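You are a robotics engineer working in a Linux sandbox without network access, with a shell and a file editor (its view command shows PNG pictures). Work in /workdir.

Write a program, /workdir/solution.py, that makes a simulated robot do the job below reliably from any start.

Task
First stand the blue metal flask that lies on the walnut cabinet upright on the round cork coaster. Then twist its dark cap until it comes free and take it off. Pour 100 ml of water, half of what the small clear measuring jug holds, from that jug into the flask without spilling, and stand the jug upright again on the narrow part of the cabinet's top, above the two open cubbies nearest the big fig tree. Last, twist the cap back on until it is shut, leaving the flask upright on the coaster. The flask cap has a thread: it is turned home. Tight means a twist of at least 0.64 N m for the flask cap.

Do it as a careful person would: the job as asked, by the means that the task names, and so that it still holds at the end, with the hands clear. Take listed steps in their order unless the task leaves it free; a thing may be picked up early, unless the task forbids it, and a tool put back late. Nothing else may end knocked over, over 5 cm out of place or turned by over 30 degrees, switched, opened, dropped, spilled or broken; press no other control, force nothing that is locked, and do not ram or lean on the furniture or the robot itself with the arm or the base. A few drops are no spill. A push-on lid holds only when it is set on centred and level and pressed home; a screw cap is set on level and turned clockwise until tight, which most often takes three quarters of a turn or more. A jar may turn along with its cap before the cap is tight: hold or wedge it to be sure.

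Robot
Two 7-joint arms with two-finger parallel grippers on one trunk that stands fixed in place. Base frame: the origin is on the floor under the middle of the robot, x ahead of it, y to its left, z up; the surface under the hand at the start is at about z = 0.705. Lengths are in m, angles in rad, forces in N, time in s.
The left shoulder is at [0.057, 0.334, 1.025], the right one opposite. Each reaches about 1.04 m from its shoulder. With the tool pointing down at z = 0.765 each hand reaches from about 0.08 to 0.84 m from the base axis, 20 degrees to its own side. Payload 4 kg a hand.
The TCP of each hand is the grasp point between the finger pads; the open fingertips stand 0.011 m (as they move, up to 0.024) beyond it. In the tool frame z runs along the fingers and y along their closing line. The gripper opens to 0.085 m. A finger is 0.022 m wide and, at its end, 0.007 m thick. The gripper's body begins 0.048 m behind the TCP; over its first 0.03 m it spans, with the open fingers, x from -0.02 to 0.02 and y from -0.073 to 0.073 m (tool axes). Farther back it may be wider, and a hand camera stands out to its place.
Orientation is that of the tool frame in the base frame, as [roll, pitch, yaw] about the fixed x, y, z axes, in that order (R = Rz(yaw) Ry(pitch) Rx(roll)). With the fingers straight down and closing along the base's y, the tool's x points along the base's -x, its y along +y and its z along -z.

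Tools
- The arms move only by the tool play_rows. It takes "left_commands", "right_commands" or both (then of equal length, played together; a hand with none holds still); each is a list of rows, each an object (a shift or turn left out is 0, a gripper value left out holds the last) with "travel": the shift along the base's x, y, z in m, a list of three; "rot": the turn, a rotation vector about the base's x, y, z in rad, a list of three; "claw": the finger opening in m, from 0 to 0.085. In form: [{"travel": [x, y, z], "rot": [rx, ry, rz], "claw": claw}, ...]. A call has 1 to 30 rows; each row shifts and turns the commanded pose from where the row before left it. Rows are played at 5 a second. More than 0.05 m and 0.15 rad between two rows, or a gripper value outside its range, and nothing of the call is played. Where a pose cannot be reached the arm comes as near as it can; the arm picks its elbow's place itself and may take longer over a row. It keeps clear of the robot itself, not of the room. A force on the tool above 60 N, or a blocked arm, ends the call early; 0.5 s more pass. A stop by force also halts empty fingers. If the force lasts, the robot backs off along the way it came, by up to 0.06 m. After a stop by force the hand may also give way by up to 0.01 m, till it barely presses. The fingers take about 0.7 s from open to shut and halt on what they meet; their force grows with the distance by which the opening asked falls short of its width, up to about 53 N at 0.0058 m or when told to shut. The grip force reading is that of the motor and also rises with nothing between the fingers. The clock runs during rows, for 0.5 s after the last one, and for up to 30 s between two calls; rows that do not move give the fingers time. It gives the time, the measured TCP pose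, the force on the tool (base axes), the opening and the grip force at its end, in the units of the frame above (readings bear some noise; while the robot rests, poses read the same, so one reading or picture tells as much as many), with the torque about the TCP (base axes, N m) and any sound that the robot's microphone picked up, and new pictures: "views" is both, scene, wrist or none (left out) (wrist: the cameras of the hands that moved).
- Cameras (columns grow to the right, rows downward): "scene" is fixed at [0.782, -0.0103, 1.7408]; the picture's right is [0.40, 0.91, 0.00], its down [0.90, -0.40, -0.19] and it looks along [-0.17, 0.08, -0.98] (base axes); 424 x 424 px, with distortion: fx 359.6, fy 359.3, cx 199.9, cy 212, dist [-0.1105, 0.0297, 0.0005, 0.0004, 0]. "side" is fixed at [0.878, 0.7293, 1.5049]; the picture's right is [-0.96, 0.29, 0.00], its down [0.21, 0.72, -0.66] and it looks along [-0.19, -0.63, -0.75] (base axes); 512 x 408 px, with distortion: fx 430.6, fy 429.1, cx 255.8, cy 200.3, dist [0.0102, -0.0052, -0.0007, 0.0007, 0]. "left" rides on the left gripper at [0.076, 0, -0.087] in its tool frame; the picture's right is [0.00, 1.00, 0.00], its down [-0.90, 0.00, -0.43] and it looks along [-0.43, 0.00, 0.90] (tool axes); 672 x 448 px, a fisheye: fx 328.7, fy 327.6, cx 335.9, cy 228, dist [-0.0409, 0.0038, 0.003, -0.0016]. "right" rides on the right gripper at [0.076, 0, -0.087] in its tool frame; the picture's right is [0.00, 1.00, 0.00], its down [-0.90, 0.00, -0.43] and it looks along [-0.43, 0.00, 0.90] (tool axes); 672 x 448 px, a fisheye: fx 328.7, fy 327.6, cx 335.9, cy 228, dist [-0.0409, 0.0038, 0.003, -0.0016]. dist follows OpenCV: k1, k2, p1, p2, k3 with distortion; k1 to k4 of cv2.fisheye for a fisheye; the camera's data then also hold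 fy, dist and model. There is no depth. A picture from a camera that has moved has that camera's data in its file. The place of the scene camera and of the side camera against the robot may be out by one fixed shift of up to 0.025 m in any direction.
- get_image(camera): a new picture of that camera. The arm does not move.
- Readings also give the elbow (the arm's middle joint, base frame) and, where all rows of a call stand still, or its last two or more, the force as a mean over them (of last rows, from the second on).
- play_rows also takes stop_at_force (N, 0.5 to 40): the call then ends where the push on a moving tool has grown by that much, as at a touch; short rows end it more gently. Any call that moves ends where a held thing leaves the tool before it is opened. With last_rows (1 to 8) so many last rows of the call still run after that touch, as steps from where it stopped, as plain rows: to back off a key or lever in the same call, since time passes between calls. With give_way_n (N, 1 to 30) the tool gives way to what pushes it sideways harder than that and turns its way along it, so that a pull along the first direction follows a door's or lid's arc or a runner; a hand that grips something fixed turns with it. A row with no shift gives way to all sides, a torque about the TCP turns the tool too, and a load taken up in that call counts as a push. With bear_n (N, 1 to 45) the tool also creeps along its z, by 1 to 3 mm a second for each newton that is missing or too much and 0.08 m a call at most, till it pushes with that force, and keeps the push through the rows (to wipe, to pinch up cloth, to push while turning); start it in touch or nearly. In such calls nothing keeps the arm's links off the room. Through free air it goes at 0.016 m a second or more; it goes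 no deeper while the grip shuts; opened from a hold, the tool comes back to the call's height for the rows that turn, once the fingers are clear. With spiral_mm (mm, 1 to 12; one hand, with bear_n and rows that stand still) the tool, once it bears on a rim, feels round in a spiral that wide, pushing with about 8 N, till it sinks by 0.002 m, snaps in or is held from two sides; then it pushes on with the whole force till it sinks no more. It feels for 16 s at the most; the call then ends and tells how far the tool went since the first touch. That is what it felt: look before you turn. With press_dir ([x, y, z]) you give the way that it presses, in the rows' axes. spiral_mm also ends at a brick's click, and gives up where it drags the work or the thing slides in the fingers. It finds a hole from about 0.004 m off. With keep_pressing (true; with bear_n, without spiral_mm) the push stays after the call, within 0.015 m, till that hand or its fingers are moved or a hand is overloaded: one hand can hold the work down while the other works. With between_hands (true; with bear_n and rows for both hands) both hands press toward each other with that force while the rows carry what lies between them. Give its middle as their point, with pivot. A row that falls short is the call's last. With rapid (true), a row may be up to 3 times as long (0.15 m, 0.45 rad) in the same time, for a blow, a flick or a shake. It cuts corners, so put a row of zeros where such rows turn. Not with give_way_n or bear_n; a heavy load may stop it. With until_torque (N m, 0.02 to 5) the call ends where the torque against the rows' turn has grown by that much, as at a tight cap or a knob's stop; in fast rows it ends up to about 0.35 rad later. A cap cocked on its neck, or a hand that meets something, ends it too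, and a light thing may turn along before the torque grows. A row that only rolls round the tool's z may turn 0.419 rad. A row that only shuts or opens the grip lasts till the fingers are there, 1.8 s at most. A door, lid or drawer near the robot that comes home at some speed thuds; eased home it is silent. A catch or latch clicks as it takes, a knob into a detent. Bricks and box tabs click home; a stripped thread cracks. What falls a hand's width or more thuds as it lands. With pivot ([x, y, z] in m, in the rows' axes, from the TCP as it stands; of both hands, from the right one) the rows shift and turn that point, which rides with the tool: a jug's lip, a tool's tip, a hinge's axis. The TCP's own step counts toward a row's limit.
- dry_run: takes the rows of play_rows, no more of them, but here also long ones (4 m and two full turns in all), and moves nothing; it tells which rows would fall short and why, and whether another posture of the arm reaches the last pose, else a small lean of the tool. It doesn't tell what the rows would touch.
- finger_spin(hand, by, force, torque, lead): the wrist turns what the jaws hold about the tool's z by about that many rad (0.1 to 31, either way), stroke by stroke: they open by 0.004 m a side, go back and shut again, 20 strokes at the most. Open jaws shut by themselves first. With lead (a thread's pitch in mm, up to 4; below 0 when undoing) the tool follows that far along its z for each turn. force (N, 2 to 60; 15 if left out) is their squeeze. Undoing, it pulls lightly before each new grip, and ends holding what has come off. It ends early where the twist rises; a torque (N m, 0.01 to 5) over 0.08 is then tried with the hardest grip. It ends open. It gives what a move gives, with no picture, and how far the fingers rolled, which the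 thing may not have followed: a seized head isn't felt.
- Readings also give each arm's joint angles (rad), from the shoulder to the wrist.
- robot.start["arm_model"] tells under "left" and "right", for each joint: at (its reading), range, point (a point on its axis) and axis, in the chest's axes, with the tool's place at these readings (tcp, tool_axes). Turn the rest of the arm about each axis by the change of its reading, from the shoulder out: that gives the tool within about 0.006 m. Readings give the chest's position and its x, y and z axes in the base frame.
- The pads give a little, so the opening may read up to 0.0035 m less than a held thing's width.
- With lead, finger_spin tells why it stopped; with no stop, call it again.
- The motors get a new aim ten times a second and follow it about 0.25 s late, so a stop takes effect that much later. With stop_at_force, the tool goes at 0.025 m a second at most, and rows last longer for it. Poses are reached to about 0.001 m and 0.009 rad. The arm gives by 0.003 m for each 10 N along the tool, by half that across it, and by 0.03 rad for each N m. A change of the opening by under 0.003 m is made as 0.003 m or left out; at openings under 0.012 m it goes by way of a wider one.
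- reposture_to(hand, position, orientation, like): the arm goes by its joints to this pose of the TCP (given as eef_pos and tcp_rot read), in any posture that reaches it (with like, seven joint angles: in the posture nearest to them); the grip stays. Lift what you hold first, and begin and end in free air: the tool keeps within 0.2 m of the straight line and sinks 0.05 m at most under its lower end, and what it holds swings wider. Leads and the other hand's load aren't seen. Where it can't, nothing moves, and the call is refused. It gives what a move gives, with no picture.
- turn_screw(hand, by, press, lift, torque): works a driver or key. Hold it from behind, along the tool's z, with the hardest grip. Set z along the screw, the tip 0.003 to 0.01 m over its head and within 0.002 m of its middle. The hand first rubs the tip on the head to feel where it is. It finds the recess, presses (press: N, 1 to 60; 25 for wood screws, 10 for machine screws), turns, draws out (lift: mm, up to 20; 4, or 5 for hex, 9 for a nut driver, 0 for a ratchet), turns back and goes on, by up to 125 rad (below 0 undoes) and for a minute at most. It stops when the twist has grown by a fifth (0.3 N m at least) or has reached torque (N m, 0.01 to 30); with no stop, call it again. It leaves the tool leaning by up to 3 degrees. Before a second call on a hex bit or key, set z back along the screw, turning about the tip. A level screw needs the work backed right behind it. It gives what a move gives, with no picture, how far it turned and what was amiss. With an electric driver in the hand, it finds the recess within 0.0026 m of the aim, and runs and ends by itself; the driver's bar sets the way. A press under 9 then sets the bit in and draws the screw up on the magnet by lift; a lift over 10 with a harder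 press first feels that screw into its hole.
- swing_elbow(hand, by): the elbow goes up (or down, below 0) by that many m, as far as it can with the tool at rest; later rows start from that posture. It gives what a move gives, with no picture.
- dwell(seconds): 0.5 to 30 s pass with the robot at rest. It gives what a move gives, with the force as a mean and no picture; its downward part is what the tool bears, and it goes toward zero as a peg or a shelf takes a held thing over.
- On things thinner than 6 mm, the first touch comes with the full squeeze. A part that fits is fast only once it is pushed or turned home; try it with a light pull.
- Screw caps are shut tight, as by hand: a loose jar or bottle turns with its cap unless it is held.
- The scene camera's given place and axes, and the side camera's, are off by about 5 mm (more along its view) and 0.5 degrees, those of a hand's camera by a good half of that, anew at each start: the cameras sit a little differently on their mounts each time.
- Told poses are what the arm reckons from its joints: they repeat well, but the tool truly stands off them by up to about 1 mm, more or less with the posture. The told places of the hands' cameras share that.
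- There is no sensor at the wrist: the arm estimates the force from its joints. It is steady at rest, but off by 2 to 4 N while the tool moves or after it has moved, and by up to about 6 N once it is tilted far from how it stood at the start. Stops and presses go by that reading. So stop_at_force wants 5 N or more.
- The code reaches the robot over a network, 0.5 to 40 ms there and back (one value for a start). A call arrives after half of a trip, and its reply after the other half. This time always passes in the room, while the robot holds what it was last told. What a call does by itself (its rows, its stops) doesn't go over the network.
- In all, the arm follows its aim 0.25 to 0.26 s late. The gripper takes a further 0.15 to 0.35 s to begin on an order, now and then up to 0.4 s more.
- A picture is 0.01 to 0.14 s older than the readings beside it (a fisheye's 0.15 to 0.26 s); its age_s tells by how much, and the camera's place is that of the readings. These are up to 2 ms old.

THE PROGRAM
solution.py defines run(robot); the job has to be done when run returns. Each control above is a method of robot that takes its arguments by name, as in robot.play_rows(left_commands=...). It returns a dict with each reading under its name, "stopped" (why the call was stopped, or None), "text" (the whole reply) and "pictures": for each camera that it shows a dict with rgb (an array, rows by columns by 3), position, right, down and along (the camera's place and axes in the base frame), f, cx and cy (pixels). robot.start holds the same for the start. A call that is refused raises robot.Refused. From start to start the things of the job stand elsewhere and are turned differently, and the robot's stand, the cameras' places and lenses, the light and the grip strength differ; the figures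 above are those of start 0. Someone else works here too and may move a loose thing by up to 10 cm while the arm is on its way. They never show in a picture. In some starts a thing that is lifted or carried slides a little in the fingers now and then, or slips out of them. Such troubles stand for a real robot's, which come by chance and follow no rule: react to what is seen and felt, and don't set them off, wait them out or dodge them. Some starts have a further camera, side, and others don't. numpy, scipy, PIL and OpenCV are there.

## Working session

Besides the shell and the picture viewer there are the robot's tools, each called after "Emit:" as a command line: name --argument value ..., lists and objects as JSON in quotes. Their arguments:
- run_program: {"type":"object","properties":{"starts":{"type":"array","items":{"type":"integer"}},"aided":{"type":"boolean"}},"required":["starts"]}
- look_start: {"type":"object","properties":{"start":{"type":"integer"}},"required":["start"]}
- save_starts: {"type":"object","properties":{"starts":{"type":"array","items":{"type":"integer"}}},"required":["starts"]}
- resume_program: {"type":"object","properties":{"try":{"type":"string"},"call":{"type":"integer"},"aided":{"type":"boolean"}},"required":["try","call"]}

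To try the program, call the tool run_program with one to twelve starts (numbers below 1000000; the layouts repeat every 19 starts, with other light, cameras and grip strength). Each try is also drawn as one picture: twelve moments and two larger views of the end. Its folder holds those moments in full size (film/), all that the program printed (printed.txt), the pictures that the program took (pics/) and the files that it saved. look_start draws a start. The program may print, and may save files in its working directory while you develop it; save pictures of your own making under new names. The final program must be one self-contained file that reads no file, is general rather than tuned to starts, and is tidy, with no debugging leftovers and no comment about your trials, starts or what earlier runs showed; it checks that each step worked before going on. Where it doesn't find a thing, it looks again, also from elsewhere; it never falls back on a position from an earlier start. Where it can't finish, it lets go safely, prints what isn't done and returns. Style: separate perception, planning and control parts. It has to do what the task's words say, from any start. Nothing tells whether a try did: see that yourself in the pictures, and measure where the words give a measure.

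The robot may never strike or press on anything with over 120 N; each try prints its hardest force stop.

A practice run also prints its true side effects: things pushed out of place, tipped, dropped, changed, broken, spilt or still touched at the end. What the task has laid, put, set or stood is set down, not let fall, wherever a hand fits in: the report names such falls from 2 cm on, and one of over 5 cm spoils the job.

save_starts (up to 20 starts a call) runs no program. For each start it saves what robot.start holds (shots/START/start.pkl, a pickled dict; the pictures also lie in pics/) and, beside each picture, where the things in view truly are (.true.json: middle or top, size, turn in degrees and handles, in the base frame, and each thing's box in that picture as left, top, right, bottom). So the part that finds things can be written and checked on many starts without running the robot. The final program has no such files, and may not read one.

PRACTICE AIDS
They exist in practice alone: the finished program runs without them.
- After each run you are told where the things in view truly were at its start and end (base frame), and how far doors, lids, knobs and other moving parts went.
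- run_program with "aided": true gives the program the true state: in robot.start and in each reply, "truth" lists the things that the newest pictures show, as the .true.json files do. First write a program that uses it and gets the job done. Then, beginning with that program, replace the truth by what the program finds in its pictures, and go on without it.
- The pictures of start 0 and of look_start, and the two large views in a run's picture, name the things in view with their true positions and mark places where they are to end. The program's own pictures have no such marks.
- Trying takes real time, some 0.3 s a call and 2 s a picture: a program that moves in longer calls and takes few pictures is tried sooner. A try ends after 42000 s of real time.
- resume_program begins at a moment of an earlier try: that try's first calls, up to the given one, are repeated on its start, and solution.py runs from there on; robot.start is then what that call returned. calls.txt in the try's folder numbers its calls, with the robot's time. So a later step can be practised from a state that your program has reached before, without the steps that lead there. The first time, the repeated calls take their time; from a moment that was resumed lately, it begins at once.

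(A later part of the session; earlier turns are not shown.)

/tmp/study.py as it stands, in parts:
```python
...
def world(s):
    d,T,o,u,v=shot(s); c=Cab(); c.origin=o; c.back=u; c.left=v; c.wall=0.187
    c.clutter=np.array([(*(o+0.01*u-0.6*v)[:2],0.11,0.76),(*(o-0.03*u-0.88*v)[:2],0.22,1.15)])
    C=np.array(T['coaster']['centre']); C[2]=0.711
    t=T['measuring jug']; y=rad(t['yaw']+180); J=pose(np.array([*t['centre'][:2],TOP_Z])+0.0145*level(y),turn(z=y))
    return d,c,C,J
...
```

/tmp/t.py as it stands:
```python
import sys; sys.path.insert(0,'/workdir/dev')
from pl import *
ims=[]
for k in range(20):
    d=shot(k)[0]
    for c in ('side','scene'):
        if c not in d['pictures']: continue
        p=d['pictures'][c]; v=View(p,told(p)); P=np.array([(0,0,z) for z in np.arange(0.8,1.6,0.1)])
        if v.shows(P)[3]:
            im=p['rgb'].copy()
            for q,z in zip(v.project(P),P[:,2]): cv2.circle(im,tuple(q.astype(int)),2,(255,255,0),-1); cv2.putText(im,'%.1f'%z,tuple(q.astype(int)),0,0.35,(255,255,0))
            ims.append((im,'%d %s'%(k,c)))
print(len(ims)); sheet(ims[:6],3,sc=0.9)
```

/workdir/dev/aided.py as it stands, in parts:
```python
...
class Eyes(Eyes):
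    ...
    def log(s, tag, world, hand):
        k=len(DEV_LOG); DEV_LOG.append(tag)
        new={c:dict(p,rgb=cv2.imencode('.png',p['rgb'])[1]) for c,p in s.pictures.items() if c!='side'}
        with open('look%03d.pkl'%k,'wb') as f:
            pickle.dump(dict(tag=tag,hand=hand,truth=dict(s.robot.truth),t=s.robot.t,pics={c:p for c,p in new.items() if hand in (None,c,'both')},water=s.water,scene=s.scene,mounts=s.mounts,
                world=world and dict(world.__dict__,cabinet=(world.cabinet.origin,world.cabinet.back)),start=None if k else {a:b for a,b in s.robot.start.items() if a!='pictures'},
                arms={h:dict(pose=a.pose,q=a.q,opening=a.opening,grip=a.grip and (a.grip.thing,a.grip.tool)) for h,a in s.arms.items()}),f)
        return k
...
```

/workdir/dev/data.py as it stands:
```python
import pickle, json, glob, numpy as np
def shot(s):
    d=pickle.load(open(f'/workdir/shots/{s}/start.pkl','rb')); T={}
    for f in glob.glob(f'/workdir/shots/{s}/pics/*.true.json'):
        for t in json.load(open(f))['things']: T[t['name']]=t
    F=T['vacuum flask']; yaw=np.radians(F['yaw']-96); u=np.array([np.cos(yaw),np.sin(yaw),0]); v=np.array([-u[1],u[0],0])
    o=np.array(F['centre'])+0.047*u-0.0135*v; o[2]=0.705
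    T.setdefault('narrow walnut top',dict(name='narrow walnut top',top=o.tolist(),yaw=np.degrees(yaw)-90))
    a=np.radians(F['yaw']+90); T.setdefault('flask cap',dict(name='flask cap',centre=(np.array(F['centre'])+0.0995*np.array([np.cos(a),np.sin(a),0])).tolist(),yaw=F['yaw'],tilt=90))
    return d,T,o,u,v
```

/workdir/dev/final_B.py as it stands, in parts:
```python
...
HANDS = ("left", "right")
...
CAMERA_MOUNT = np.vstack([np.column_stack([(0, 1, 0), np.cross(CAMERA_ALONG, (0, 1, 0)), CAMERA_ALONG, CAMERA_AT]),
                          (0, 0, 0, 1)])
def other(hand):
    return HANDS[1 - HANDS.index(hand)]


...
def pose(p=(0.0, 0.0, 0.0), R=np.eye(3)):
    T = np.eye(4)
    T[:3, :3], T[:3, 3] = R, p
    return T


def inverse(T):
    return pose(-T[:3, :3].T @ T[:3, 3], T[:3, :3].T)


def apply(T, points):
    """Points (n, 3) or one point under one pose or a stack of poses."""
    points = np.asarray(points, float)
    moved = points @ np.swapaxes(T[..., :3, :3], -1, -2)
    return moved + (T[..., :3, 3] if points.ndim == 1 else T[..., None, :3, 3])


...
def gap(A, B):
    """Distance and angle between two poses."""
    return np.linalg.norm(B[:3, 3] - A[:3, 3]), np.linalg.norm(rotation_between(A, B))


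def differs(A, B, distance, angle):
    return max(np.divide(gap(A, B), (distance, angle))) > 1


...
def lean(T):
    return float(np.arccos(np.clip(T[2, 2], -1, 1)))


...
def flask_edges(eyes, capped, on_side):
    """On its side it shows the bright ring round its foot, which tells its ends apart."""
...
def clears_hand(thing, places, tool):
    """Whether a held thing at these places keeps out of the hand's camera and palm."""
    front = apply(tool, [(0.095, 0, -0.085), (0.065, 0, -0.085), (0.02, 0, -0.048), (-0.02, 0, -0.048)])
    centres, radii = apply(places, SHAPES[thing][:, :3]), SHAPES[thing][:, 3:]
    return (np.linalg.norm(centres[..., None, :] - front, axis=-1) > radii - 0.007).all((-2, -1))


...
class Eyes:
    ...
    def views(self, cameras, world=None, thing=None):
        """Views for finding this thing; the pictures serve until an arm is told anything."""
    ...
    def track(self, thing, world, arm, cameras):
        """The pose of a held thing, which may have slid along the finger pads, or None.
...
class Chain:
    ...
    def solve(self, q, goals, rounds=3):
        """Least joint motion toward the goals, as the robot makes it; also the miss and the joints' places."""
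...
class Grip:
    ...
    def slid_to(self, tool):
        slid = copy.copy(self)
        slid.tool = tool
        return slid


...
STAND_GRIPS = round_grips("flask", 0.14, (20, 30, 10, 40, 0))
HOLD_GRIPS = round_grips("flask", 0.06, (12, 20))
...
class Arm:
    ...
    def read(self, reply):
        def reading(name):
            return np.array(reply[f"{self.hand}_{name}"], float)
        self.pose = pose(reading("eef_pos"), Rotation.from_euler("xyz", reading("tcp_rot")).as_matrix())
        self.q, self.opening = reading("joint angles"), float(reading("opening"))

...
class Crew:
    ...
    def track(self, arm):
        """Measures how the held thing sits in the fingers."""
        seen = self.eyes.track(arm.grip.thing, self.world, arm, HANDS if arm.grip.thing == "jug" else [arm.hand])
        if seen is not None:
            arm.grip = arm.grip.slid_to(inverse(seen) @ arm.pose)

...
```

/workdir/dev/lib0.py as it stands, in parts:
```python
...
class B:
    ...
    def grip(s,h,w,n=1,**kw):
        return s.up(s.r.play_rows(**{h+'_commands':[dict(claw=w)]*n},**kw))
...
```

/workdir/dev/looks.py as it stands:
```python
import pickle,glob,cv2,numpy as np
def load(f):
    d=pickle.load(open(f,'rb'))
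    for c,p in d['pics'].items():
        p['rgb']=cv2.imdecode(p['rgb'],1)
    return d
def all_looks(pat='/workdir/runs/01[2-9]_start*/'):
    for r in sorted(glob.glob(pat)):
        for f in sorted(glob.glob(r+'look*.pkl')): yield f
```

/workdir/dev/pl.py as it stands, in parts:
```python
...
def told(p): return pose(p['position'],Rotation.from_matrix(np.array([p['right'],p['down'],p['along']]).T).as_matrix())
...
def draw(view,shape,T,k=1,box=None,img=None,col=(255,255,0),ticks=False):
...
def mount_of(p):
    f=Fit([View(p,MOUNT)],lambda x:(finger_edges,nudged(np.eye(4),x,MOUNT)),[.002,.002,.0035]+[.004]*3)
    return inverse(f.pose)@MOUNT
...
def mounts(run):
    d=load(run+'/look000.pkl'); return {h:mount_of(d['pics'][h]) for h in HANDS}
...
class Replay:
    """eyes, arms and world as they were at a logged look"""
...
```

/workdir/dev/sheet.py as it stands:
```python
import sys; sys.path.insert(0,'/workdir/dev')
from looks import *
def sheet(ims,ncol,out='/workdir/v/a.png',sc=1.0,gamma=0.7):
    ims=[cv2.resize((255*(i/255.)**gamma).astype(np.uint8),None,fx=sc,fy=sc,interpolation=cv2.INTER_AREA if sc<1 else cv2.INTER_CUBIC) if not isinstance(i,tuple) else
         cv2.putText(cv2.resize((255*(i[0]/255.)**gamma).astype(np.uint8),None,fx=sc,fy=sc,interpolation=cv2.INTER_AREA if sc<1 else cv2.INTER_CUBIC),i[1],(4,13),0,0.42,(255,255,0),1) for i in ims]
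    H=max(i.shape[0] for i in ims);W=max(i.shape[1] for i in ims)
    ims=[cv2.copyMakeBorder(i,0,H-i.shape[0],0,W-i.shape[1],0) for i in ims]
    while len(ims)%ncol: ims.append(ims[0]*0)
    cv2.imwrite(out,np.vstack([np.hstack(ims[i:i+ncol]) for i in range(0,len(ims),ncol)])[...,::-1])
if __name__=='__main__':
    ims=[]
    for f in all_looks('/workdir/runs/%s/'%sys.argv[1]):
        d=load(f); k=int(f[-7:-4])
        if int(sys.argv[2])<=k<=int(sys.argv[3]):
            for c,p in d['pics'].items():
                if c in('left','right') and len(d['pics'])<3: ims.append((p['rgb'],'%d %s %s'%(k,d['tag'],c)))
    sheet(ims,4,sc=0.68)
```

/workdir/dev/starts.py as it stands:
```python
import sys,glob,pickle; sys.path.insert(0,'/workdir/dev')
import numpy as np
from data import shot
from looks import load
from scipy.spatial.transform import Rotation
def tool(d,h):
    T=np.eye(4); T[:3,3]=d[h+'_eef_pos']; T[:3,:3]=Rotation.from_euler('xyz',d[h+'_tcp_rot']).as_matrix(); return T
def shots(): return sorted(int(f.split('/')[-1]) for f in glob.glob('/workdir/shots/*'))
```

View /workdir/v/a.png

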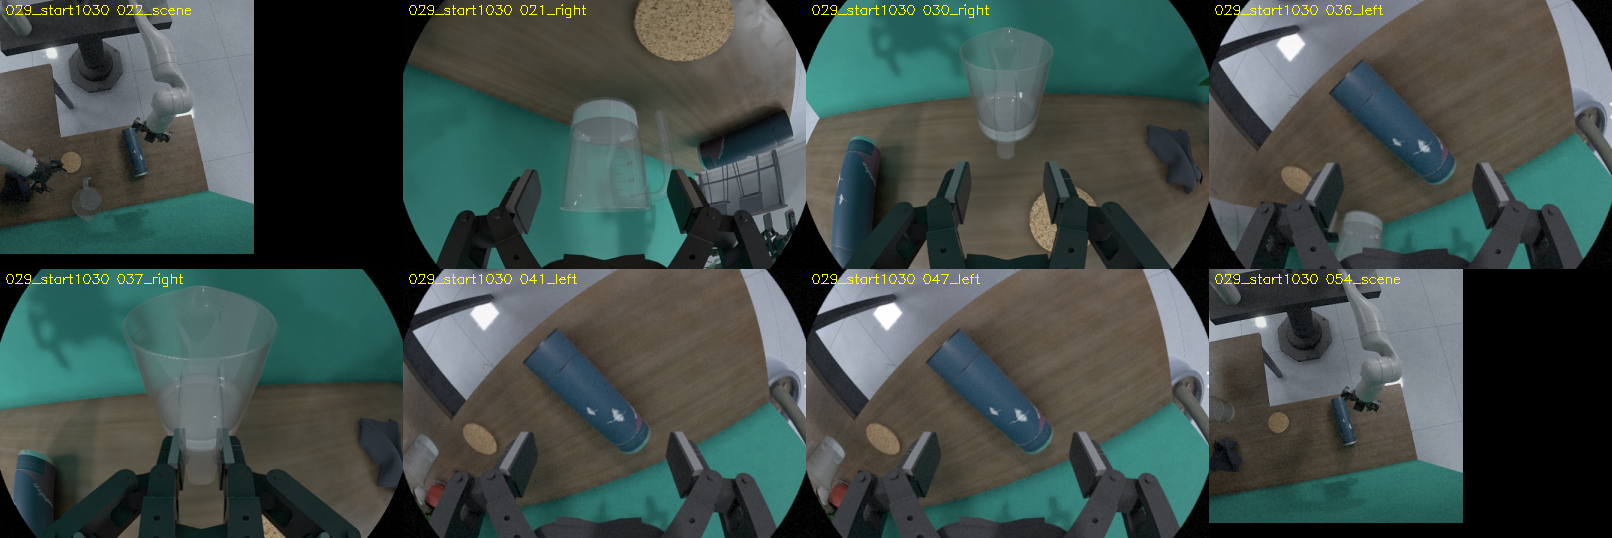

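```bash
cd /workdir; cat dev/aided.py; cat dev/shove.py; cat build.sh; ls runs/029_start1029/pics | grep png | head -40 | tr '\n' ' '; cat dev/ed.py; cat dev/mocks.sh
```

```text
# ---- development only: truth in place of perception, and a log of views ----
import pickle, time as _time
DEV_LOG=[]
NAMES=dict(jug='measuring jug',cap='flask cap',flask='vacuum flask'); CENTRES=dict(jug=(-0.0145,0,0.0725),cap=(0,0,0.0205),flask=(0,0,0.1015))
class Spy:
    def __init__(s, robot):
        s.r=robot; s.start=robot.start; s.Refused=robot.Refused; s.truth={}; s.t=0; s.n=0; s.note(robot.start); s.prev={}; s.arms={}
    def note(s, rep):
        if isinstance(rep.get('truth'),list):
            for t in rep['truth']: s.truth[t['name']]=t
        s.t=rep.get('time_s',s.t)
    def __getattr__(s, name):
        f=getattr(s.r,name)
        def call(**kw):
            try: rep=f(**kw)
            except s.Refused as e: print('  REFUSED',name,e); raise
            s.note(rep); s.n+=1
            if 'spiral_mm' in kw or 'sound' in rep.get('text','').lower(): print('  TEXT',[l for l in rep.get('text','').splitlines() if not l.startswith(('left_','right_','chest','time_s'))])
            if name!='get_image' and kw.get('seconds')!=0.5:
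                h=kw.get('hand') or ('left' if 'left_commands' in kw else 'right')
                rows=kw.get(h+'_commands',[])
                ch=''
                for k,t in s.truth.items():
                    if 'centre' in t:
                        v=(tuple(t['centre']),t.get('yaw',0),t.get('tilt',0))
                        if s.prev.get(k)!=v: ch+=' %s%s y%.0f t%d'%(k.split()[-1],t['centre'],v[1],v[2])
                        s.prev[k]=v
                Tt=pose(rep[h+'_eef_pos'],Rotation.from_euler('xyz',rep[h+'_tcp_rot']).as_matrix()); a=s.arms.get(h)
                if a and a.grip and NAMES[a.grip.thing] in s.truth:
                    t=s.truth[dict(jug='measuring jug',cap='flask cap',flask='vacuum flask')[a.grip.thing]]
                    E=Tt@inverse(a.grip.tool); c=apply(E,dict(jug=(-0.0145,0,0.0725),cap=(0,0,0.0205),flask=(0,0,0.1015))[a.grip.thing])
                    ch=' HELD %s d%s dt%d'%(a.grip.thing,np.round(1000*(np.array(t['centre'])-c)@Tt[:3,:3]).astype(int).tolist(),t['tilt']-np.degrees(lean(E)))+(' dy%d'%np.degrees(wrap(rad(t['yaw'])-bearing(-E[:3,0]))) if a.grip.thing=='jug' else '')+' |'+ch
                if 'until_torque' in kw: ch=' oM%s'%rep[other(h)+'_moment']+ch
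                if a and rows: ch=' lag%s'%np.round(1000*(Tt[:3,3]-a.aim[:3,3]-sum(np.array(r.get('travel',[0,0,0.])) for r in rows))).astype(int).tolist()+ch
                print('  #%d t%.1f %s %s n%d %s o%.4f F%s M%s%s%s q%s |%s'%(s.n,s.t,name[:4],h[0],len(rows),rep[h+'_eef_pos'],rep[h+'_opening'],rep[h+'_force'],rep[h+'_moment'],' STOP '+str(rep['stopped'])[:110] if rep['stopped'] else '',''.join(' SOUND '+str(rep[k]) for k in rep if 'sound' in k),np.round(rep[h+'_joint angles'],2).tolist(),ch))
            return rep
        return call
def true_pose(T, thing, world=None):
    if thing!='cap' and NAMES.get(thing,thing) not in T: return None
    if thing=='coaster': return pose([*T['coaster']['centre'][:2],TOP_Z+COASTER_H])
    if thing=='jug':
        t=T['measuring jug']; y=rad(t['yaw']+180); return standing(np.array([*t['centre'][:2],t['foot_top_z'][0] if t['foot_top_z'][0]>0.708 else TOP_Z])+0.0145*level(y),y)
    if thing=='cap' and 'flask cap' not in T: return None
    if thing=='cap':
        t=T['flask cap']; P=standing([*t['centre'][:2],TOP_Z])
        return P if t['tilt']<45 else turned_over(P) if t['tilt']>135 else lying('cap',np.array(t['centre']),rad(t['yaw']+90))
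    F=T['vacuum flask']; c=np.array(F['centre'])
    if F['tilt']>45:
        a=level(rad(F['yaw']+90)); return pose(c-0.1015*a,np.column_stack([-UP,np.cross(a,-UP),a]))
    z=c[2]-0.1015
    return standing([c[0],c[1],TOP_Z+COASTER_H if abs(z-0.711)<0.0025 else TOP_Z if abs(z-TOP_Z)<0.0025 else z])
class Eyes(Eyes):
    """the real eyes, with a log"""
    def __init__(s, robot, arms): s.fits=[]; super().__init__(robot,arms); robot.arms=arms; s.logged=-1; s.log('start',None,None)
    def log(s, tag, world, hand):
        k=len(DEV_LOG); DEV_LOG.append(tag)
        new={c:dict(p,rgb=cv2.imencode('.png',p['rgb'])[1]) for c,p in s.pictures.items() if c!='side'}
        with open('look%03d.pkl'%k,'wb') as f:
            pickle.dump(dict(tag=tag,hand=hand,truth=dict(s.robot.truth),t=s.robot.t,pics={c:p for c,p in new.items() if hand in (None,c,'both')},water=s.water,scene=s.scene,mounts=s.mounts,
                world=world and dict(world.__dict__,cabinet=(world.cabinet.origin,world.cabinet.back)),start=None if k else {a:b for a,b in s.robot.start.items() if a!='pictures'},
                arms={h:dict(pose=a.pose,q=a.q,opening=a.opening,grip=a.grip and (a.grip.thing,a.grip.tool)) for h,a in s.arms.items()}),f)
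        return k
    def fit(s,*a,**k):
        f=super().fit(*a,**k); s.fits.append(f); return f
    def locate(s, thing, world, camera, anywhere=False):
        s.fits=[]; t0=_time.time(); r=super().locate(thing,world,camera,anywhere); f=s.fits[-1] if r is not None else max(s.fits,key=lambda f:f.score*(f.count>=35),default=None); known=getattr(world,thing); out=''
        def d(A,B): return '%s a%.0f'%(np.round(1000*(apply(A,0.1*UP*lies(A))-apply(B,0.1*UP*lies(B)))).astype(int).tolist(),np.degrees(gap(A,B)[1]))
        if r is not None:
            out+=' d%.2f at %s'%(s.distance(camera,r),r[:3,3].round(3).tolist())
            if known is not None: out+=' moved '+d(r,known)
            if s.robot.truth and true_pose(s.robot.truth,thing) is not None: out+=' ERR '+d(r,true_pose(s.robot.truth,thing))
        print('  look%d locate %s %s %s %s%s (%.1fs)'%(s.log('locate '+thing,world,camera),thing,camera,'NONE' if r is None else 'ok','%.2f n%d'%(f.score,f.count) if f else '-',out,_time.time()-t0))
        return r
    def track(s, thing, world, arm, cameras):
        s.fits=[]; t0=_time.time(); r=super().track(thing,world,arm,cameras); f=next((f for f in s.fits if f.pose is r),max(s.fits,key=lambda f:f.evidence)); out=' slide %s a%.1f'%(np.round(1000*(apply(f.pose,arm.grip.tool[:3,3])-arm.pose[:3,3])@arm.pose[:3,:3]).astype(int).tolist(),np.degrees(gap(f.pose,arm.held)[1]))
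        t=s.robot.truth.get(NAMES[thing])
        if t: out+=' ERR %s dt%.1f'%(np.round(1000*(apply(f.pose,CENTRES[thing])-t['centre'])@arm.pose[:3,:3]).astype(int).tolist(),np.degrees(lean(f.pose))-t['tilt'])+(' dy%.0f'%np.degrees(wrap(bearing(-f.pose[:3,0])-rad(t['yaw']))) if thing=='jug' else '')
        print('  look%d track %s %s %s %.2f n%d lean %.1f%s (%.1fs)'%(s.log('track '+thing,world,'both' if len(cameras)>1 else arm.hand),thing,arm.hand,'NONE' if r is None else 'ok',f.score,f.count,np.degrees(lean(f.pose)),out,_time.time()-t0))
        return r
    def refine(s, world):
        a,b=world.cabinet,s.scene; super().refine(world); print('  look%d refine cabinet'%s.log('refine',world,None),(1e3*(world.cabinet.origin-a.origin)).round(1),'scene',(1e3*(s.scene-b)[:3,3]).round(1))
    def gauge(s, world, camera):
        r=super().gauge(world,camera); print('  look%d gauge'%s.log('gauge',world,camera),camera,r,'level %.1f'%(1e3*s.water)); return r
    def capped(s, world, cameras):
        r=super().capped(world,cameras); print('  look%d capped'%s.log('capped',world,'both'),r); return r
class Job(Job):
    def next_step(s):
        t0=_time.time(); r=super().next_step(); print('STEP',r and r.__name__,'worker',s.worker and s.worker.hand,'t%.0f'%s.eyes.robot.t); return r
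_run=run
def run(robot):
    t0=_time.time()
    import io,sys
    if type(robot).__name__=='Mock': return _run(Spy(robot))
    try:
        with open('log.txt','w',buffering=1) as f, contextlib.redirect_stdout(f): _run(Spy(robot))
    finally: print(' '.join(l.strip() for l in open('log.txt') if not l.startswith(('  ','STEP')))[:600],'real %.0f s'%(_time.time()-t0))
# ---- development only: dry job with faked troubles (wrong belief = moved thing; opened grip = slip) ----
class Arm(Arm):
    slip=None
    def play(s, poses, **o):
        if s.slip and s.grip and len(poses) and np.max([P[2,3] for P in poses])>s.aim[2,3]+0.02 and not o:
            h,s.slip=s.slip,None; z=s.aim[2,3]; k=next((i for i,P in enumerate(poses) if P[2,3]>z+h),len(poses)-1)
            super().play(poses[:k+1]); print('FAKE slip',s.grip.thing,'at %.3f'%(s.aim[2,3]-z))
            s.claw(min(0.085,s.opening+0.02))
            if s.grip.thing=='jug' and s.grip.width<0.008 or s.grip.thing=='cap': s.claw(0.0)
            else:
                thing,s.grip=s.grip.thing,None; raise Trouble(f"the {thing} slipped out of the {s.hand} hand")
            return super().play(poses[k:k+2])
        return super().play(poses,**o)
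class Job(Job):
    def __init__(s,robot):
        super().__init__(robot); seed=int(np.asarray(robot.start['pictures']['scene']['rgb'],np.int64).sum()%100000) if robot.start['pictures']['scene'] else 5
        s.rnd=np.random.default_rng(seed); s.seen=set()
    def gauge(s): return None
    def tip(s,azimuth):
        w=s.worker; keys=lambda *t:[pouring_pose(s.world.flask,azimuth,x)@w.grip.tool for x in t]
        s.track(w); w.move(keys(0,rad(20)),LEVEL); s.watch_flask(); s.pourings+=1; s.poured=100.0; w.go(keys(0),LEVEL)
    def shove(s,thing):
        T=getattr(s.world,thing); mid=apply(T,0.11*UP*lies(T))
        for _ in range(200):
            d=s.rnd.uniform(0.04,0.10)*level(s.rnd.uniform(-np.pi,np.pi)); N=pose(mid+d,turn(z=s.rnd.uniform(-0.5,0.5)*(thing=='jug' or lies(T))))@pose(-mid)@T
            B=moved_balls(N,SHAPES.get(thing,balls([(0,0,0.02)],0.05))); room=Room(s.world.but(**{thing:None}) if thing!='coaster' else s.world)
            if s.world.cabinet.margin(B[:,:3]).min()>0.03 and room.clearance(B[:,:3],B[:,3],False)>0.03 and (thing=='coaster' or (span(B[:,:3],s.world.seat)-B[:,3]).min()>COASTER_R):
                print('FAKE shove',thing,d.round(3)); setattr(s.world,thing,settled(thing,N,s.world)); return
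    def take(s,arm,thing,plan):
        key=(thing,s.world.capped,s.pourings,thing=='flask' and lies(s.world.flask)); first=key not in s.seen; s.seen.add(key); u=s.rnd.random()
        free=thing!='flask' or lies(s.world.flask)
        if first and u<0.45 and free: s.shove(thing)
        r=super().take(arm,thing,plan)
        if first and u>0.55 and free: arm.slip=s.rnd.uniform(0.015,0.04)
        return r
    def stand_flask(s):
        if 'coaster' not in s.seen and s.rnd.random()<0.5: s.shove('coaster'); s.glance=lambda:None
        s.seen.add('coaster')
        try: super().stand_flask()
        finally: s.__dict__.pop('glance',None)
    def onto_coaster(s,arm): s.__dict__.pop('glance',None); super().onto_coaster(arm)
#!/bin/bash
# build.sh [dev files..] : solution.py = src parts (+ dev parts)
cd /workdir; python3 - "$@" <<'P'
import sys,glob
parts=sorted(glob.glob('src/[0-9]*.py'))+sys.argv[1:]
open('solution.py','w').write('\n\n\n'.join(open(p).read().strip('\n') for p in parts).replace('Rotation\n\n\n#','Rotation\n\n#')+'\n')
P
python3 -m py_compile solution.py && wc -l solution.py
000_left.png 000_right.png 000_scene.png 000_side.png 004_right.png 007_left.png 008_scene.png 009_right.png 013_right.png 020_right.png 021_scene.png 032_right.png 038_left.png 039_right.png 044_left.png 045_right.png 050_left.png 051_right.png 056_right.png 057_scene.png 063_left.png 071_scene.png 072_right.png 073_left.png 076_left.png 081_left.png 085_left.png 086_scene.png 090_left.png 091_scene.png 094_right.png 097_right.png 098_scene.png 104_left.png 105_scene.png 108_right.png 111_right.png 112_scene.png 117_left.png 118_scene.png def sub(f,a,b,n=1):
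    s=open('/workdir/'+f).read(); assert a in s,(f,a); open('/workdir/'+f,'w').write(s.replace(a,b) if n==0 else s.replace(a,b,n))
J,M,C,PL,G,V,PE,EY='src/50_job.py','src/35_moves.py','src/40_control.py','src/30_plan.py','src/10_geometry.py','src/20_views.py','src/22_shapes.py','src/25_eyes.py'
CR='src/45_crew.py'
#!/bin/bash
# mocks.sh from to
export OMP_NUM_THREADS=1 OPENBLAS_NUM_THREADS=1; cd /workdir
python3 dev/mock.py $(seq $1 2 $2) > /tmp/s1.txt 2>&1 &
python3 dev/mock.py $(seq $(($1+1)) 2 $2) > /tmp/s2.txt 2>&1; wait
cat /tmp/s1.txt /tmp/s2.txt | sort -n | cut -c1-${3:-330}
```

```bash
cd /workdir; cp -r src src_bak16
cat > dev/t_1029b.py <<'E'
exec(open('/workdir/dev/pl.py').read())
import json
from PIL import Image
run='runs/029_start1029/pics/'
def pic(n):
    p=json.load(open(run+n+'.json')); p['rgb']=np.array(Image.open(run+n+'.png').convert('RGB')); p.setdefault('f',p.get('fx')); return p
r=Replay('runs/028_start1010',31); r.world.jug=None
for h,n in (('left','073_left'),('right','072_right')):
    a=r.arms[h]; p=pic(n); r.eyes.mounts[h]=mount_of(pic('000_'+h)); a.pose=told(p)@inverse(CAMERA_MOUNT); a.q=a.chain.solve(a.q[None],a.pose,20)[0][0]; r.eyes.pictures[h]=p
arm=r.arms['left']; arm.grip=STAND_GRIPS[0]; ims=[]
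for cams in (['left'],['right'],HANDS):
    fits=[]; F=r.eyes.fit
    r.eyes.fit=lambda *a,**k:(fits.append(F(*a,**k)),fits[-1])[1]
    t0=time.time(); seen=r.eyes.track('flask',r.world,arm,cams); r.eyes.fit=F; print(cams,time.time()-t0)
    for f in fits: print('  score %.2f n%d ev %.1f'%(f.score,f.count,f.evidence),'clears',clears_hand('flask',f.pose,arm.pose),'tcp in flask',apply(inverse(f.pose),arm.pose[:3,3]).round(3),'lean %.1f'%np.degrees(lean(f.pose)),'*'*(f.pose is seen))
vs=r.eyes.views(HANDS,r.world,'flask')
Image.fromarray(np.hstack([draw(vs[0],lambda e:flask_edges(e,True,False),seen,3),draw(vs[1],lambda e:flask_edges(e,True,False),seen,1)[:450]][::-1][:1]+[cv2.resize(draw(vs[0],lambda e:flask_edges(e,True,False),seen,3),(672,448))])).save('v/a.png')
E
OMP_NUM_THREADS=1 python3 dev/t_1029b.py
```

```text
['left'] 0.6006772518157959
  score 0.62 n49 ev 21.8 clears True tcp in flask [-0.001  0.     0.144] lean 10.5 
  score 0.62 n49 ev 21.8 clears True tcp in flask [-0.001  0.     0.144] lean 10.5 
  score 0.64 n48 ev 22.5 clears True tcp in flask [-0.003  0.     0.145] lean 12.3 
  score 0.20 n48 ev -2.8 clears True tcp in flask [-0.002  0.     0.169] lean 12.3 
  score 0.57 n111 ev 35.6 clears True tcp in flask [-0.001  0.     0.185] lean 11.3 *
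  score 0.56 n48 ev 17.9 clears True tcp in flask [-0.009 -0.001  0.147] lean 16.7 
  score 0.64 n48 ev 22.9 clears True tcp in flask [-0.002  0.     0.144] lean 11.7 
  score 0.20 n51 ev -3.3 clears True tcp in flask [-0.     0.     0.155] lean 10.1 
['right'] 0.5425691604614258
  score 0.72 n107 ev 52.2 clears True tcp in flask [ 0.    -0.     0.146] lean 11.0 *
  score 0.72 n107 ev 52.2 clears True tcp in flask [ 0.    -0.     0.146] lean 11.0 
  score 0.73 n107 ev 53.0 clears True tcp in flask [ 0.    -0.001  0.146] lean 11.2 
  score 0.53 n62 ev 19.8 clears True tcp in flask [ 0.    -0.     0.114] lean 11.2 
  score 0.73 n107 ev 52.9 clears True tcp in flask [ 0.    -0.     0.146] lean 11.2 
  score 0.41 n119 ev 16.8 clears True tcp in flask [ 0.    -0.     0.182] lean 10.9 
  score 0.36 n119 ev 10.7 clears False tcp in flask [ 0.    -0.     0.168] lean 10.9 
  score 0.34 n114 ev 7.7 clears True tcp in flask [ 0.    -0.     0.197] lean 10.8 
('left', 'right') 1.1491453647613525
  score 0.58 n155 ev 48.8 clears True tcp in flask [-0.     0.     0.145] lean 10.4 *
  score 0.58 n155 ev 48.8 clears True tcp in flask [-0.     0.     0.145] lean 10.4 
  score 0.59 n155 ev 51.2 clears True tcp in flask [-0.001  0.     0.144] lean 10.5 
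  score 0.53 n62 ev 19.8 clears True tcp in flask [ 0.    -0.     0.114] lean 11.2 
  score 0.59 n154 ev 50.1 clears True tcp in flask [-0.001  0.     0.144] lean 10.5 
  score 0.29 n166 ev 1.6 clears True tcp in flask [ 0.    -0.     0.193] lean 10.8 
  score 0.42 n166 ev 23.7 clears False tcp in flask [ 0.    -0.     0.153] lean 11.0 
  score 0.34 n167 ev 10.2 clears True tcp in flask [ 0.    -0.     0.182] lean 10.9 
```

View /workdir/v/a.png

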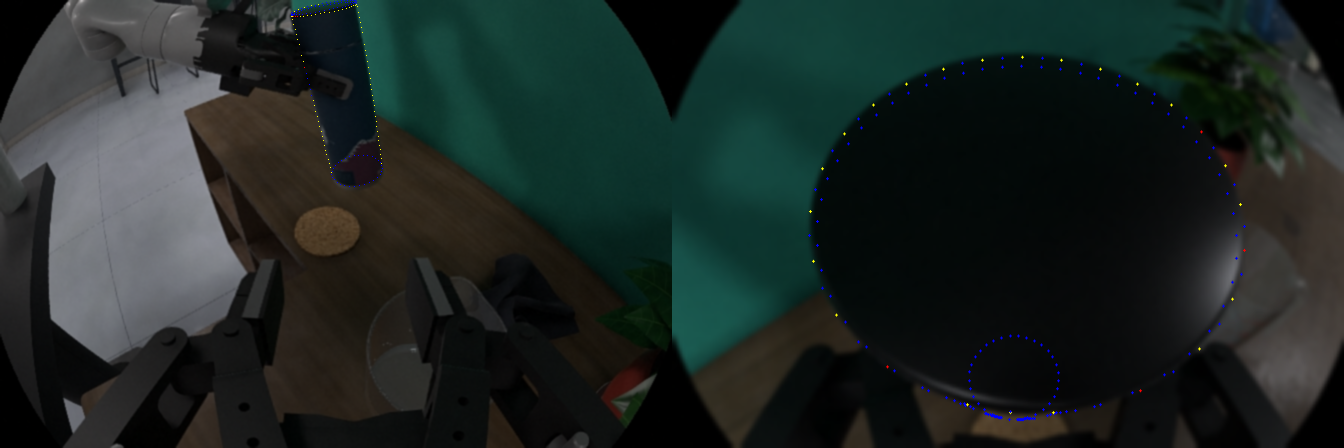

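```bash
cd /workdir; cat > dev/t_two.py <<'E'
exec(open('/workdir/dev/pl.py').read())
import re
for run in sorted(glob.glob('runs/02[148]_start*')):
    if not os.path.exists(run+'/log.txt'): continue
    for m in re.finditer(r'look(\d+) locate coaster (left|right) .*\n  look(\d+) track flask',open(run+'/log.txt').read()):
        r=Replay(run,int(m[3])); r.eyes.pictures.update(load('%s/look%03d.pkl'%(run,int(m[1])))['pics']); h=other(m[2]); arm=r.arms[h]
        arm.grip=min(STAND_GRIPS+HOLD_GRIPS,key=lambda g:gap(g.tool,arm.grip.tool)[0]+.1*gap(g.tool,arm.grip.tool)[1]).slid_to(arm.grip.tool); t=r.T['vacuum flask']; out='%s %s'%(run[5:],h[0])
        for cams in ([h],[other(h)],HANDS):
            fits=[]; F=r.eyes.fit
            r.eyes.fit=lambda *a,**k:(fits.append(F(*a,**k)),fits[-1])[1]
            P=r.eyes.track('flask',r.world,arm,cams); r.eyes.fit=F
            if P is None: out+=' | None'; continue
            f=next(f for f in fits if f.pose is P); rival=max([g.evidence for g in fits if differs(g.pose,P,.012,.1)],default=0)
            out+=' | %s dt%.1f s%.2f n%d ev%.0f/%.0f'%(np.round(1000*(apply(P,CENTRES['flask'])-t['centre'])).astype(int).tolist(),np.degrees(lean(P))-t['tilt'],f.score,f.count,f.evidence,rival)
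        print(out,flush=True)
E
OMP_NUM_THREADS=1 python3 dev/t_two.py &
for g in 0.9 0.85 0.8; do sed "s/^exec(open('\/workdir\/dev\/pl.py').read())/exec(open('\/workdir\/dev\/pl.py').read()); exec(open('src\/22_shapes.py').read().replace('< 0.95)','< $g)'))/" dev/t_1029.py > /tmp/t.py; echo $g; OMP_NUM_THREADS=1 python3 /tmp/t.py | sort -k1,1 -k6,6gr | awk '{c[$1]++; if(c[$1]<=5 || /\*/) print}' | cut -c1-120; done > /tmp/o.txt; wait; cat /tmp/o.txt
```

```text
024_start42 l | [0, 0, 0] dt0.5 s0.67 n110 ev47/16 | [-1, 1, 0] dt0.4 s0.76 n118 ev62/21 | [-1, 1, 0] dt0.1 s0.70 n227 ev98/32
024_start62 l | [0, -1, 0] dt0.2 s0.74 n110 ev56/26 | [0, 0, -1] dt0.3 s0.70 n64 ev33/24 | [0, -1, 0] dt0.2 s0.76 n174 ev88/43
024_start68 l | [0, 0, 0] dt0.2 s0.66 n107 ev45/17 | [1, 0, 0] dt0.6 s0.56 n47 ev18/10 | [1, 0, 0] dt0.5 s0.67 n154 ev63/26
024_start82 l | [0, 0, 0] dt-0.4 s0.71 n109 ev52/22 | [0, 0, -1] dt-0.5 s0.69 n117 ev53/14 | [0, 0, 0] dt-0.3 s0.71 n226 ev99/35
024_start83 l | [0, 0, 0] dt0.1 s0.74 n111 ev56/30 | [-1, 0, -3] dt0.0 s0.64 n62 ev27/18 | [-1, 0, 0] dt-0.1 s0.70 n172 ev75/47
024_start84 l | [0, 1, -1] dt0.1 s0.65 n108 ev44/13 | [1, 0, -3] dt0.5 s0.71 n63 ev33/24 | [1, 0, -1] dt0.3 s0.70 n170 ev75/33
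024_start85 l | [-1, -2, 0] dt0.2 s0.65 n110 ev45/15 | [-1, -2, -1] dt0.4 s0.59 n60 ev24/14 | [-1, -2, 0] dt0.0 s0.67 n170 ev69/27
024_start86 l | [0, 0, -1] dt0.2 s0.66 n110 ev46/18 | [0, 1, -1] dt0.4 s0.56 n96 ev31/9 | [0, 1, -1] dt0.1 s0.62 n204 ev73/24
024_start88 l | [1, 0, -1] dt0.2 s0.72 n110 ev53/17 | [2, 1, -3] dt0.2 s0.60 n116 ev41/10 | [1, 0, -1] dt0.2 s0.59 n226 ev71/20
024_start90 l | [0, 0, 0] dt-0.2 s0.73 n113 ev56/25 | [0, 1, -1] dt-0.3 s0.67 n61 ev29/17 | [0, 0, 0] dt-0.3 s0.74 n175 ev85/43
024_start92 l | [0, 0, 0] dt0.1 s0.72 n110 ev53/23 | [0, 1, -2] dt0.4 s0.66 n63 ev29/21 | [0, 0, 0] dt0.2 s0.72 n172 ev80/38
024_start95 l | [2, 0, -1] dt0.1 s0.81 n113 ev65/31 | [1, 1, -3] dt0.3 s0.62 n63 ev26/17 | [1, 0, 0] dt0.1 s0.76 n176 ev88/49
028_start1010 l | [-1, -1, 0] dt0.0 s0.68 n107 ev47/17 | [1, -1, -1] dt0.1 s0.72 n103 ev50/21 | [0, -1, -1] dt0.1 s0.70 n208 ev90/39
028_start1012 l | [1, 1, 1] dt-0.8 s0.73 n110 ev55/27 | [1, 1, -1] dt-0.7 s0.72 n63 ev34/24 | [1, 0, 1] dt-0.7 s0.75 n174 ev86/50
028_start1017 l | [-1, -1, -2] dt0.2 s0.69 n110 ev49/20 | [-1, -1, -2] dt0.8 s0.51 n61 ev18/16 | [-1, -1, -2] dt0.2 s0.64 n172 ev64/29
028_start22 l | [0, 0, -1] dt0.2 s0.70 n107 ev50/23 | [1, 0, -1] dt0.3 s0.73 n118 ev58/19 | [0, 0, -1] dt0.2 s0.73 n226 ev106/40
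028_start27 l | [0, 0, 1] dt1.1 s0.62 n107 ev40/13 | [-1, 1, -1] dt0.5 s0.65 n64 ev29/19 | [-1, 0, 1] dt0.1 s0.64 n173 ev65/28
028_start33 l | [-1, -1, -1] dt0.3 s0.70 n110 ev51/25 | [0, -1, -3] dt0.5 s0.65 n68 ev31/26 | [0, -1, -1] dt0.5 s0.71 n177 ev79/50
028_start42 l | [0, -1, 0] dt0.3 s0.68 n108 ev48/15 | [0, 1, 0] dt0.4 s0.73 n103 ev51/19 | [0, 0, 0] dt0.5 s0.65 n209 ev80/29
028_start62 l | [1, -1, 0] dt0.3 s0.74 n110 ev56/29 | [0, 0, 0] dt0.2 s0.69 n66 ev33/23 | [0, 0, 0] dt0.1 s0.75 n177 ev87/45
028_start68 l | [0, 0, -1] dt0.5 s0.70 n112 ev52/22 | [2, 0, -2] dt0.6 s0.70 n118 ev54/24 | [1, 0, -1] dt0.9 s0.68 n232 ev95/39
028_start90 l | [1, -1, 1] dt0.6 s0.77 n115 ev62/27 | [1, -1, 0] dt0.3 s0.60 n52 ev22/15 | [1, -1, 1] dt0.6 s0.76 n167 ev84/37
028_start95 l | [1, 0, -1] dt-0.2 s0.80 n113 ev64/36 | [0, 1, -3] dt-0.2 s0.59 n65 ev24/17 | [0, 1, -1] dt-0.4 s0.71 n179 ev80/51
0.9
073_left score 0.64 n48 ev 22.9 clears True tcp in flask [-0.002  0.     0.144] lean 11.7 
073_left score 0.64 n48 ev 22.8 clears True tcp in flask [-0.002  0.     0.144] lean 11.5 
073_left score 0.64 n48 ev 22.5 clears True tcp in flask [-0.003  0.     0.145] lean 12.3 
073_left score 0.62 n49 ev 21.8 clears True tcp in flask [-0.001  0.     0.144] lean 10.5 
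073_left score 0.62 n49 ev 21.8 clears True tcp in flask [-0.001  0.     0.144] lean 10.5 *
076_left score 0.70 n48 ev 26.4 clears True tcp in flask [-0.002  0.     0.144] lean 0.7 
076_left score 0.70 n48 ev 26.4 clears True tcp in flask [-0.002  0.     0.144] lean 0.7 *
076_left score 0.69 n48 ev 25.7 clears True tcp in flask [-0.004  0.     0.145] lean 1.8 
076_left score 0.46 n113 ev 22.8 clears True tcp in flask [-0.001  0.     0.144] lean 2.0 
076_left score 0.42 n38 ev 9.0 clears False tcp in flask [-0.012  0.001  0.147] lean 17.5 
081_left score 0.70 n48 ev 26.4 clears True tcp in flask [-0.003  0.     0.145] lean 1.0 
081_left score 0.70 n48 ev 26.4 clears True tcp in flask [-0.003  0.     0.145] lean 1.0 *
081_left score 0.68 n48 ev 25.2 clears True tcp in flask [-0.004  0.     0.145] lean 2.2 
081_left score 0.40 n113 ev 15.4 clears True tcp in flask [-0.001  0.     0.144] lean 3.0 
081_left score 0.31 n48 ev 3.6 clears True tcp in flask [-0.015  0.001  0.15 ] lean 11.5 
0.85
073_left score 0.51 n113 ev 28.2 clears True tcp in flask [-0.002  0.     0.144] lean 8.9 *
073_left score 0.64 n48 ev 22.9 clears True tcp in flask [-0.002  0.     0.144] lean 11.7 
073_left score 0.64 n48 ev 22.5 clears True tcp in flask [-0.003  0.     0.145] lean 12.3 
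073_left score 0.62 n49 ev 21.7 clears True tcp in flask [-0.001  0.     0.144] lean 10.5 
073_left score 0.62 n49 ev 21.7 clears True tcp in flask [-0.001  0.     0.144] lean 10.5 
076_left score 0.71 n49 ev 26.9 clears True tcp in flask [-0.002  0.     0.144] lean 0.3 
076_left score 0.70 n48 ev 26.2 clears True tcp in flask [-0.002  0.     0.144] lean 0.7 *
076_left score 0.70 n48 ev 26.2 clears True tcp in flask [-0.003  0.     0.145] lean 1.0 
076_left score 0.69 n48 ev 25.3 clears True tcp in flask [-0.004  0.     0.145] lean 2.0 
076_left score 0.53 n53 ev 17.2 clears True tcp in flask [0.    0.    0.144] lean 3.8 
081_left score 0.70 n49 ev 26.8 clears True tcp in flask [-0.002  0.     0.144] lean 0.4 
081_left score 0.70 n48 ev 26.3 clears True tcp in flask [-0.003  0.     0.145] lean 1.0 
081_left score 0.70 n48 ev 26.3 clears True tcp in flask [-0.003  0.     0.145] lean 1.0 *
081_left score 0.68 n48 ev 25.2 clears True tcp in flask [-0.004  0.     0.145] lean 2.2 
081_left score 0.51 n53 ev 16.1 clears True tcp in flask [0.    0.    0.144] lean 3.9 
0.8
073_left score 0.64 n48 ev 22.9 clears True tcp in flask [-0.002  0.     0.144] lean 11.7 
073_left score 0.64 n48 ev 22.5 clears True tcp in flask [-0.003  0.     0.145] lean 12.3 
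073_left score 0.62 n49 ev 21.8 clears True tcp in flask [-0.001  0.     0.144] lean 10.5 
073_left score 0.62 n49 ev 21.8 clears True tcp in flask [-0.001  0.     0.144] lean 10.5 *
073_left score 0.56 n48 ev 17.9 clears True tcp in flask [-0.009 -0.001  0.147] lean 16.7 
076_left score 0.71 n49 ev 26.9 clears True tcp in flask [-0.001  0.     0.144] lean 0.2 
076_left score 0.70 n49 ev 26.7 clears True tcp in flask [-0.001  0.     0.144] lean 0.1 
076_left score 0.70 n48 ev 26.4 clears True tcp in flask [-0.002  0.     0.144] lean 0.7 
076_left score 0.70 n48 ev 26.4 clears True tcp in flask [-0.002  0.     0.144] lean 0.7 *
076_left score 0.69 n48 ev 25.6 clears True tcp in flask [-0.004  0.     0.145] lean 1.8 
081_left score 0.70 n49 ev 26.8 clears True tcp in flask [-0.002  0.     0.144] lean 0.3 
081_left score 0.70 n48 ev 26.4 clears True tcp in flask [-0.003  0.     0.145] lean 1.0 
081_left score 0.70 n48 ev 26.4 clears True tcp in flask [-0.003  0.     0.145] lean 1.0 *
081_left score 0.68 n48 ev 25.2 clears True tcp in flask [-0.004  0.     0.145] lean 2.2 
081_left score 0.51 n53 ev 16.3 clears True tcp in flask [0.    0.    0.144] lean 3.9 
```

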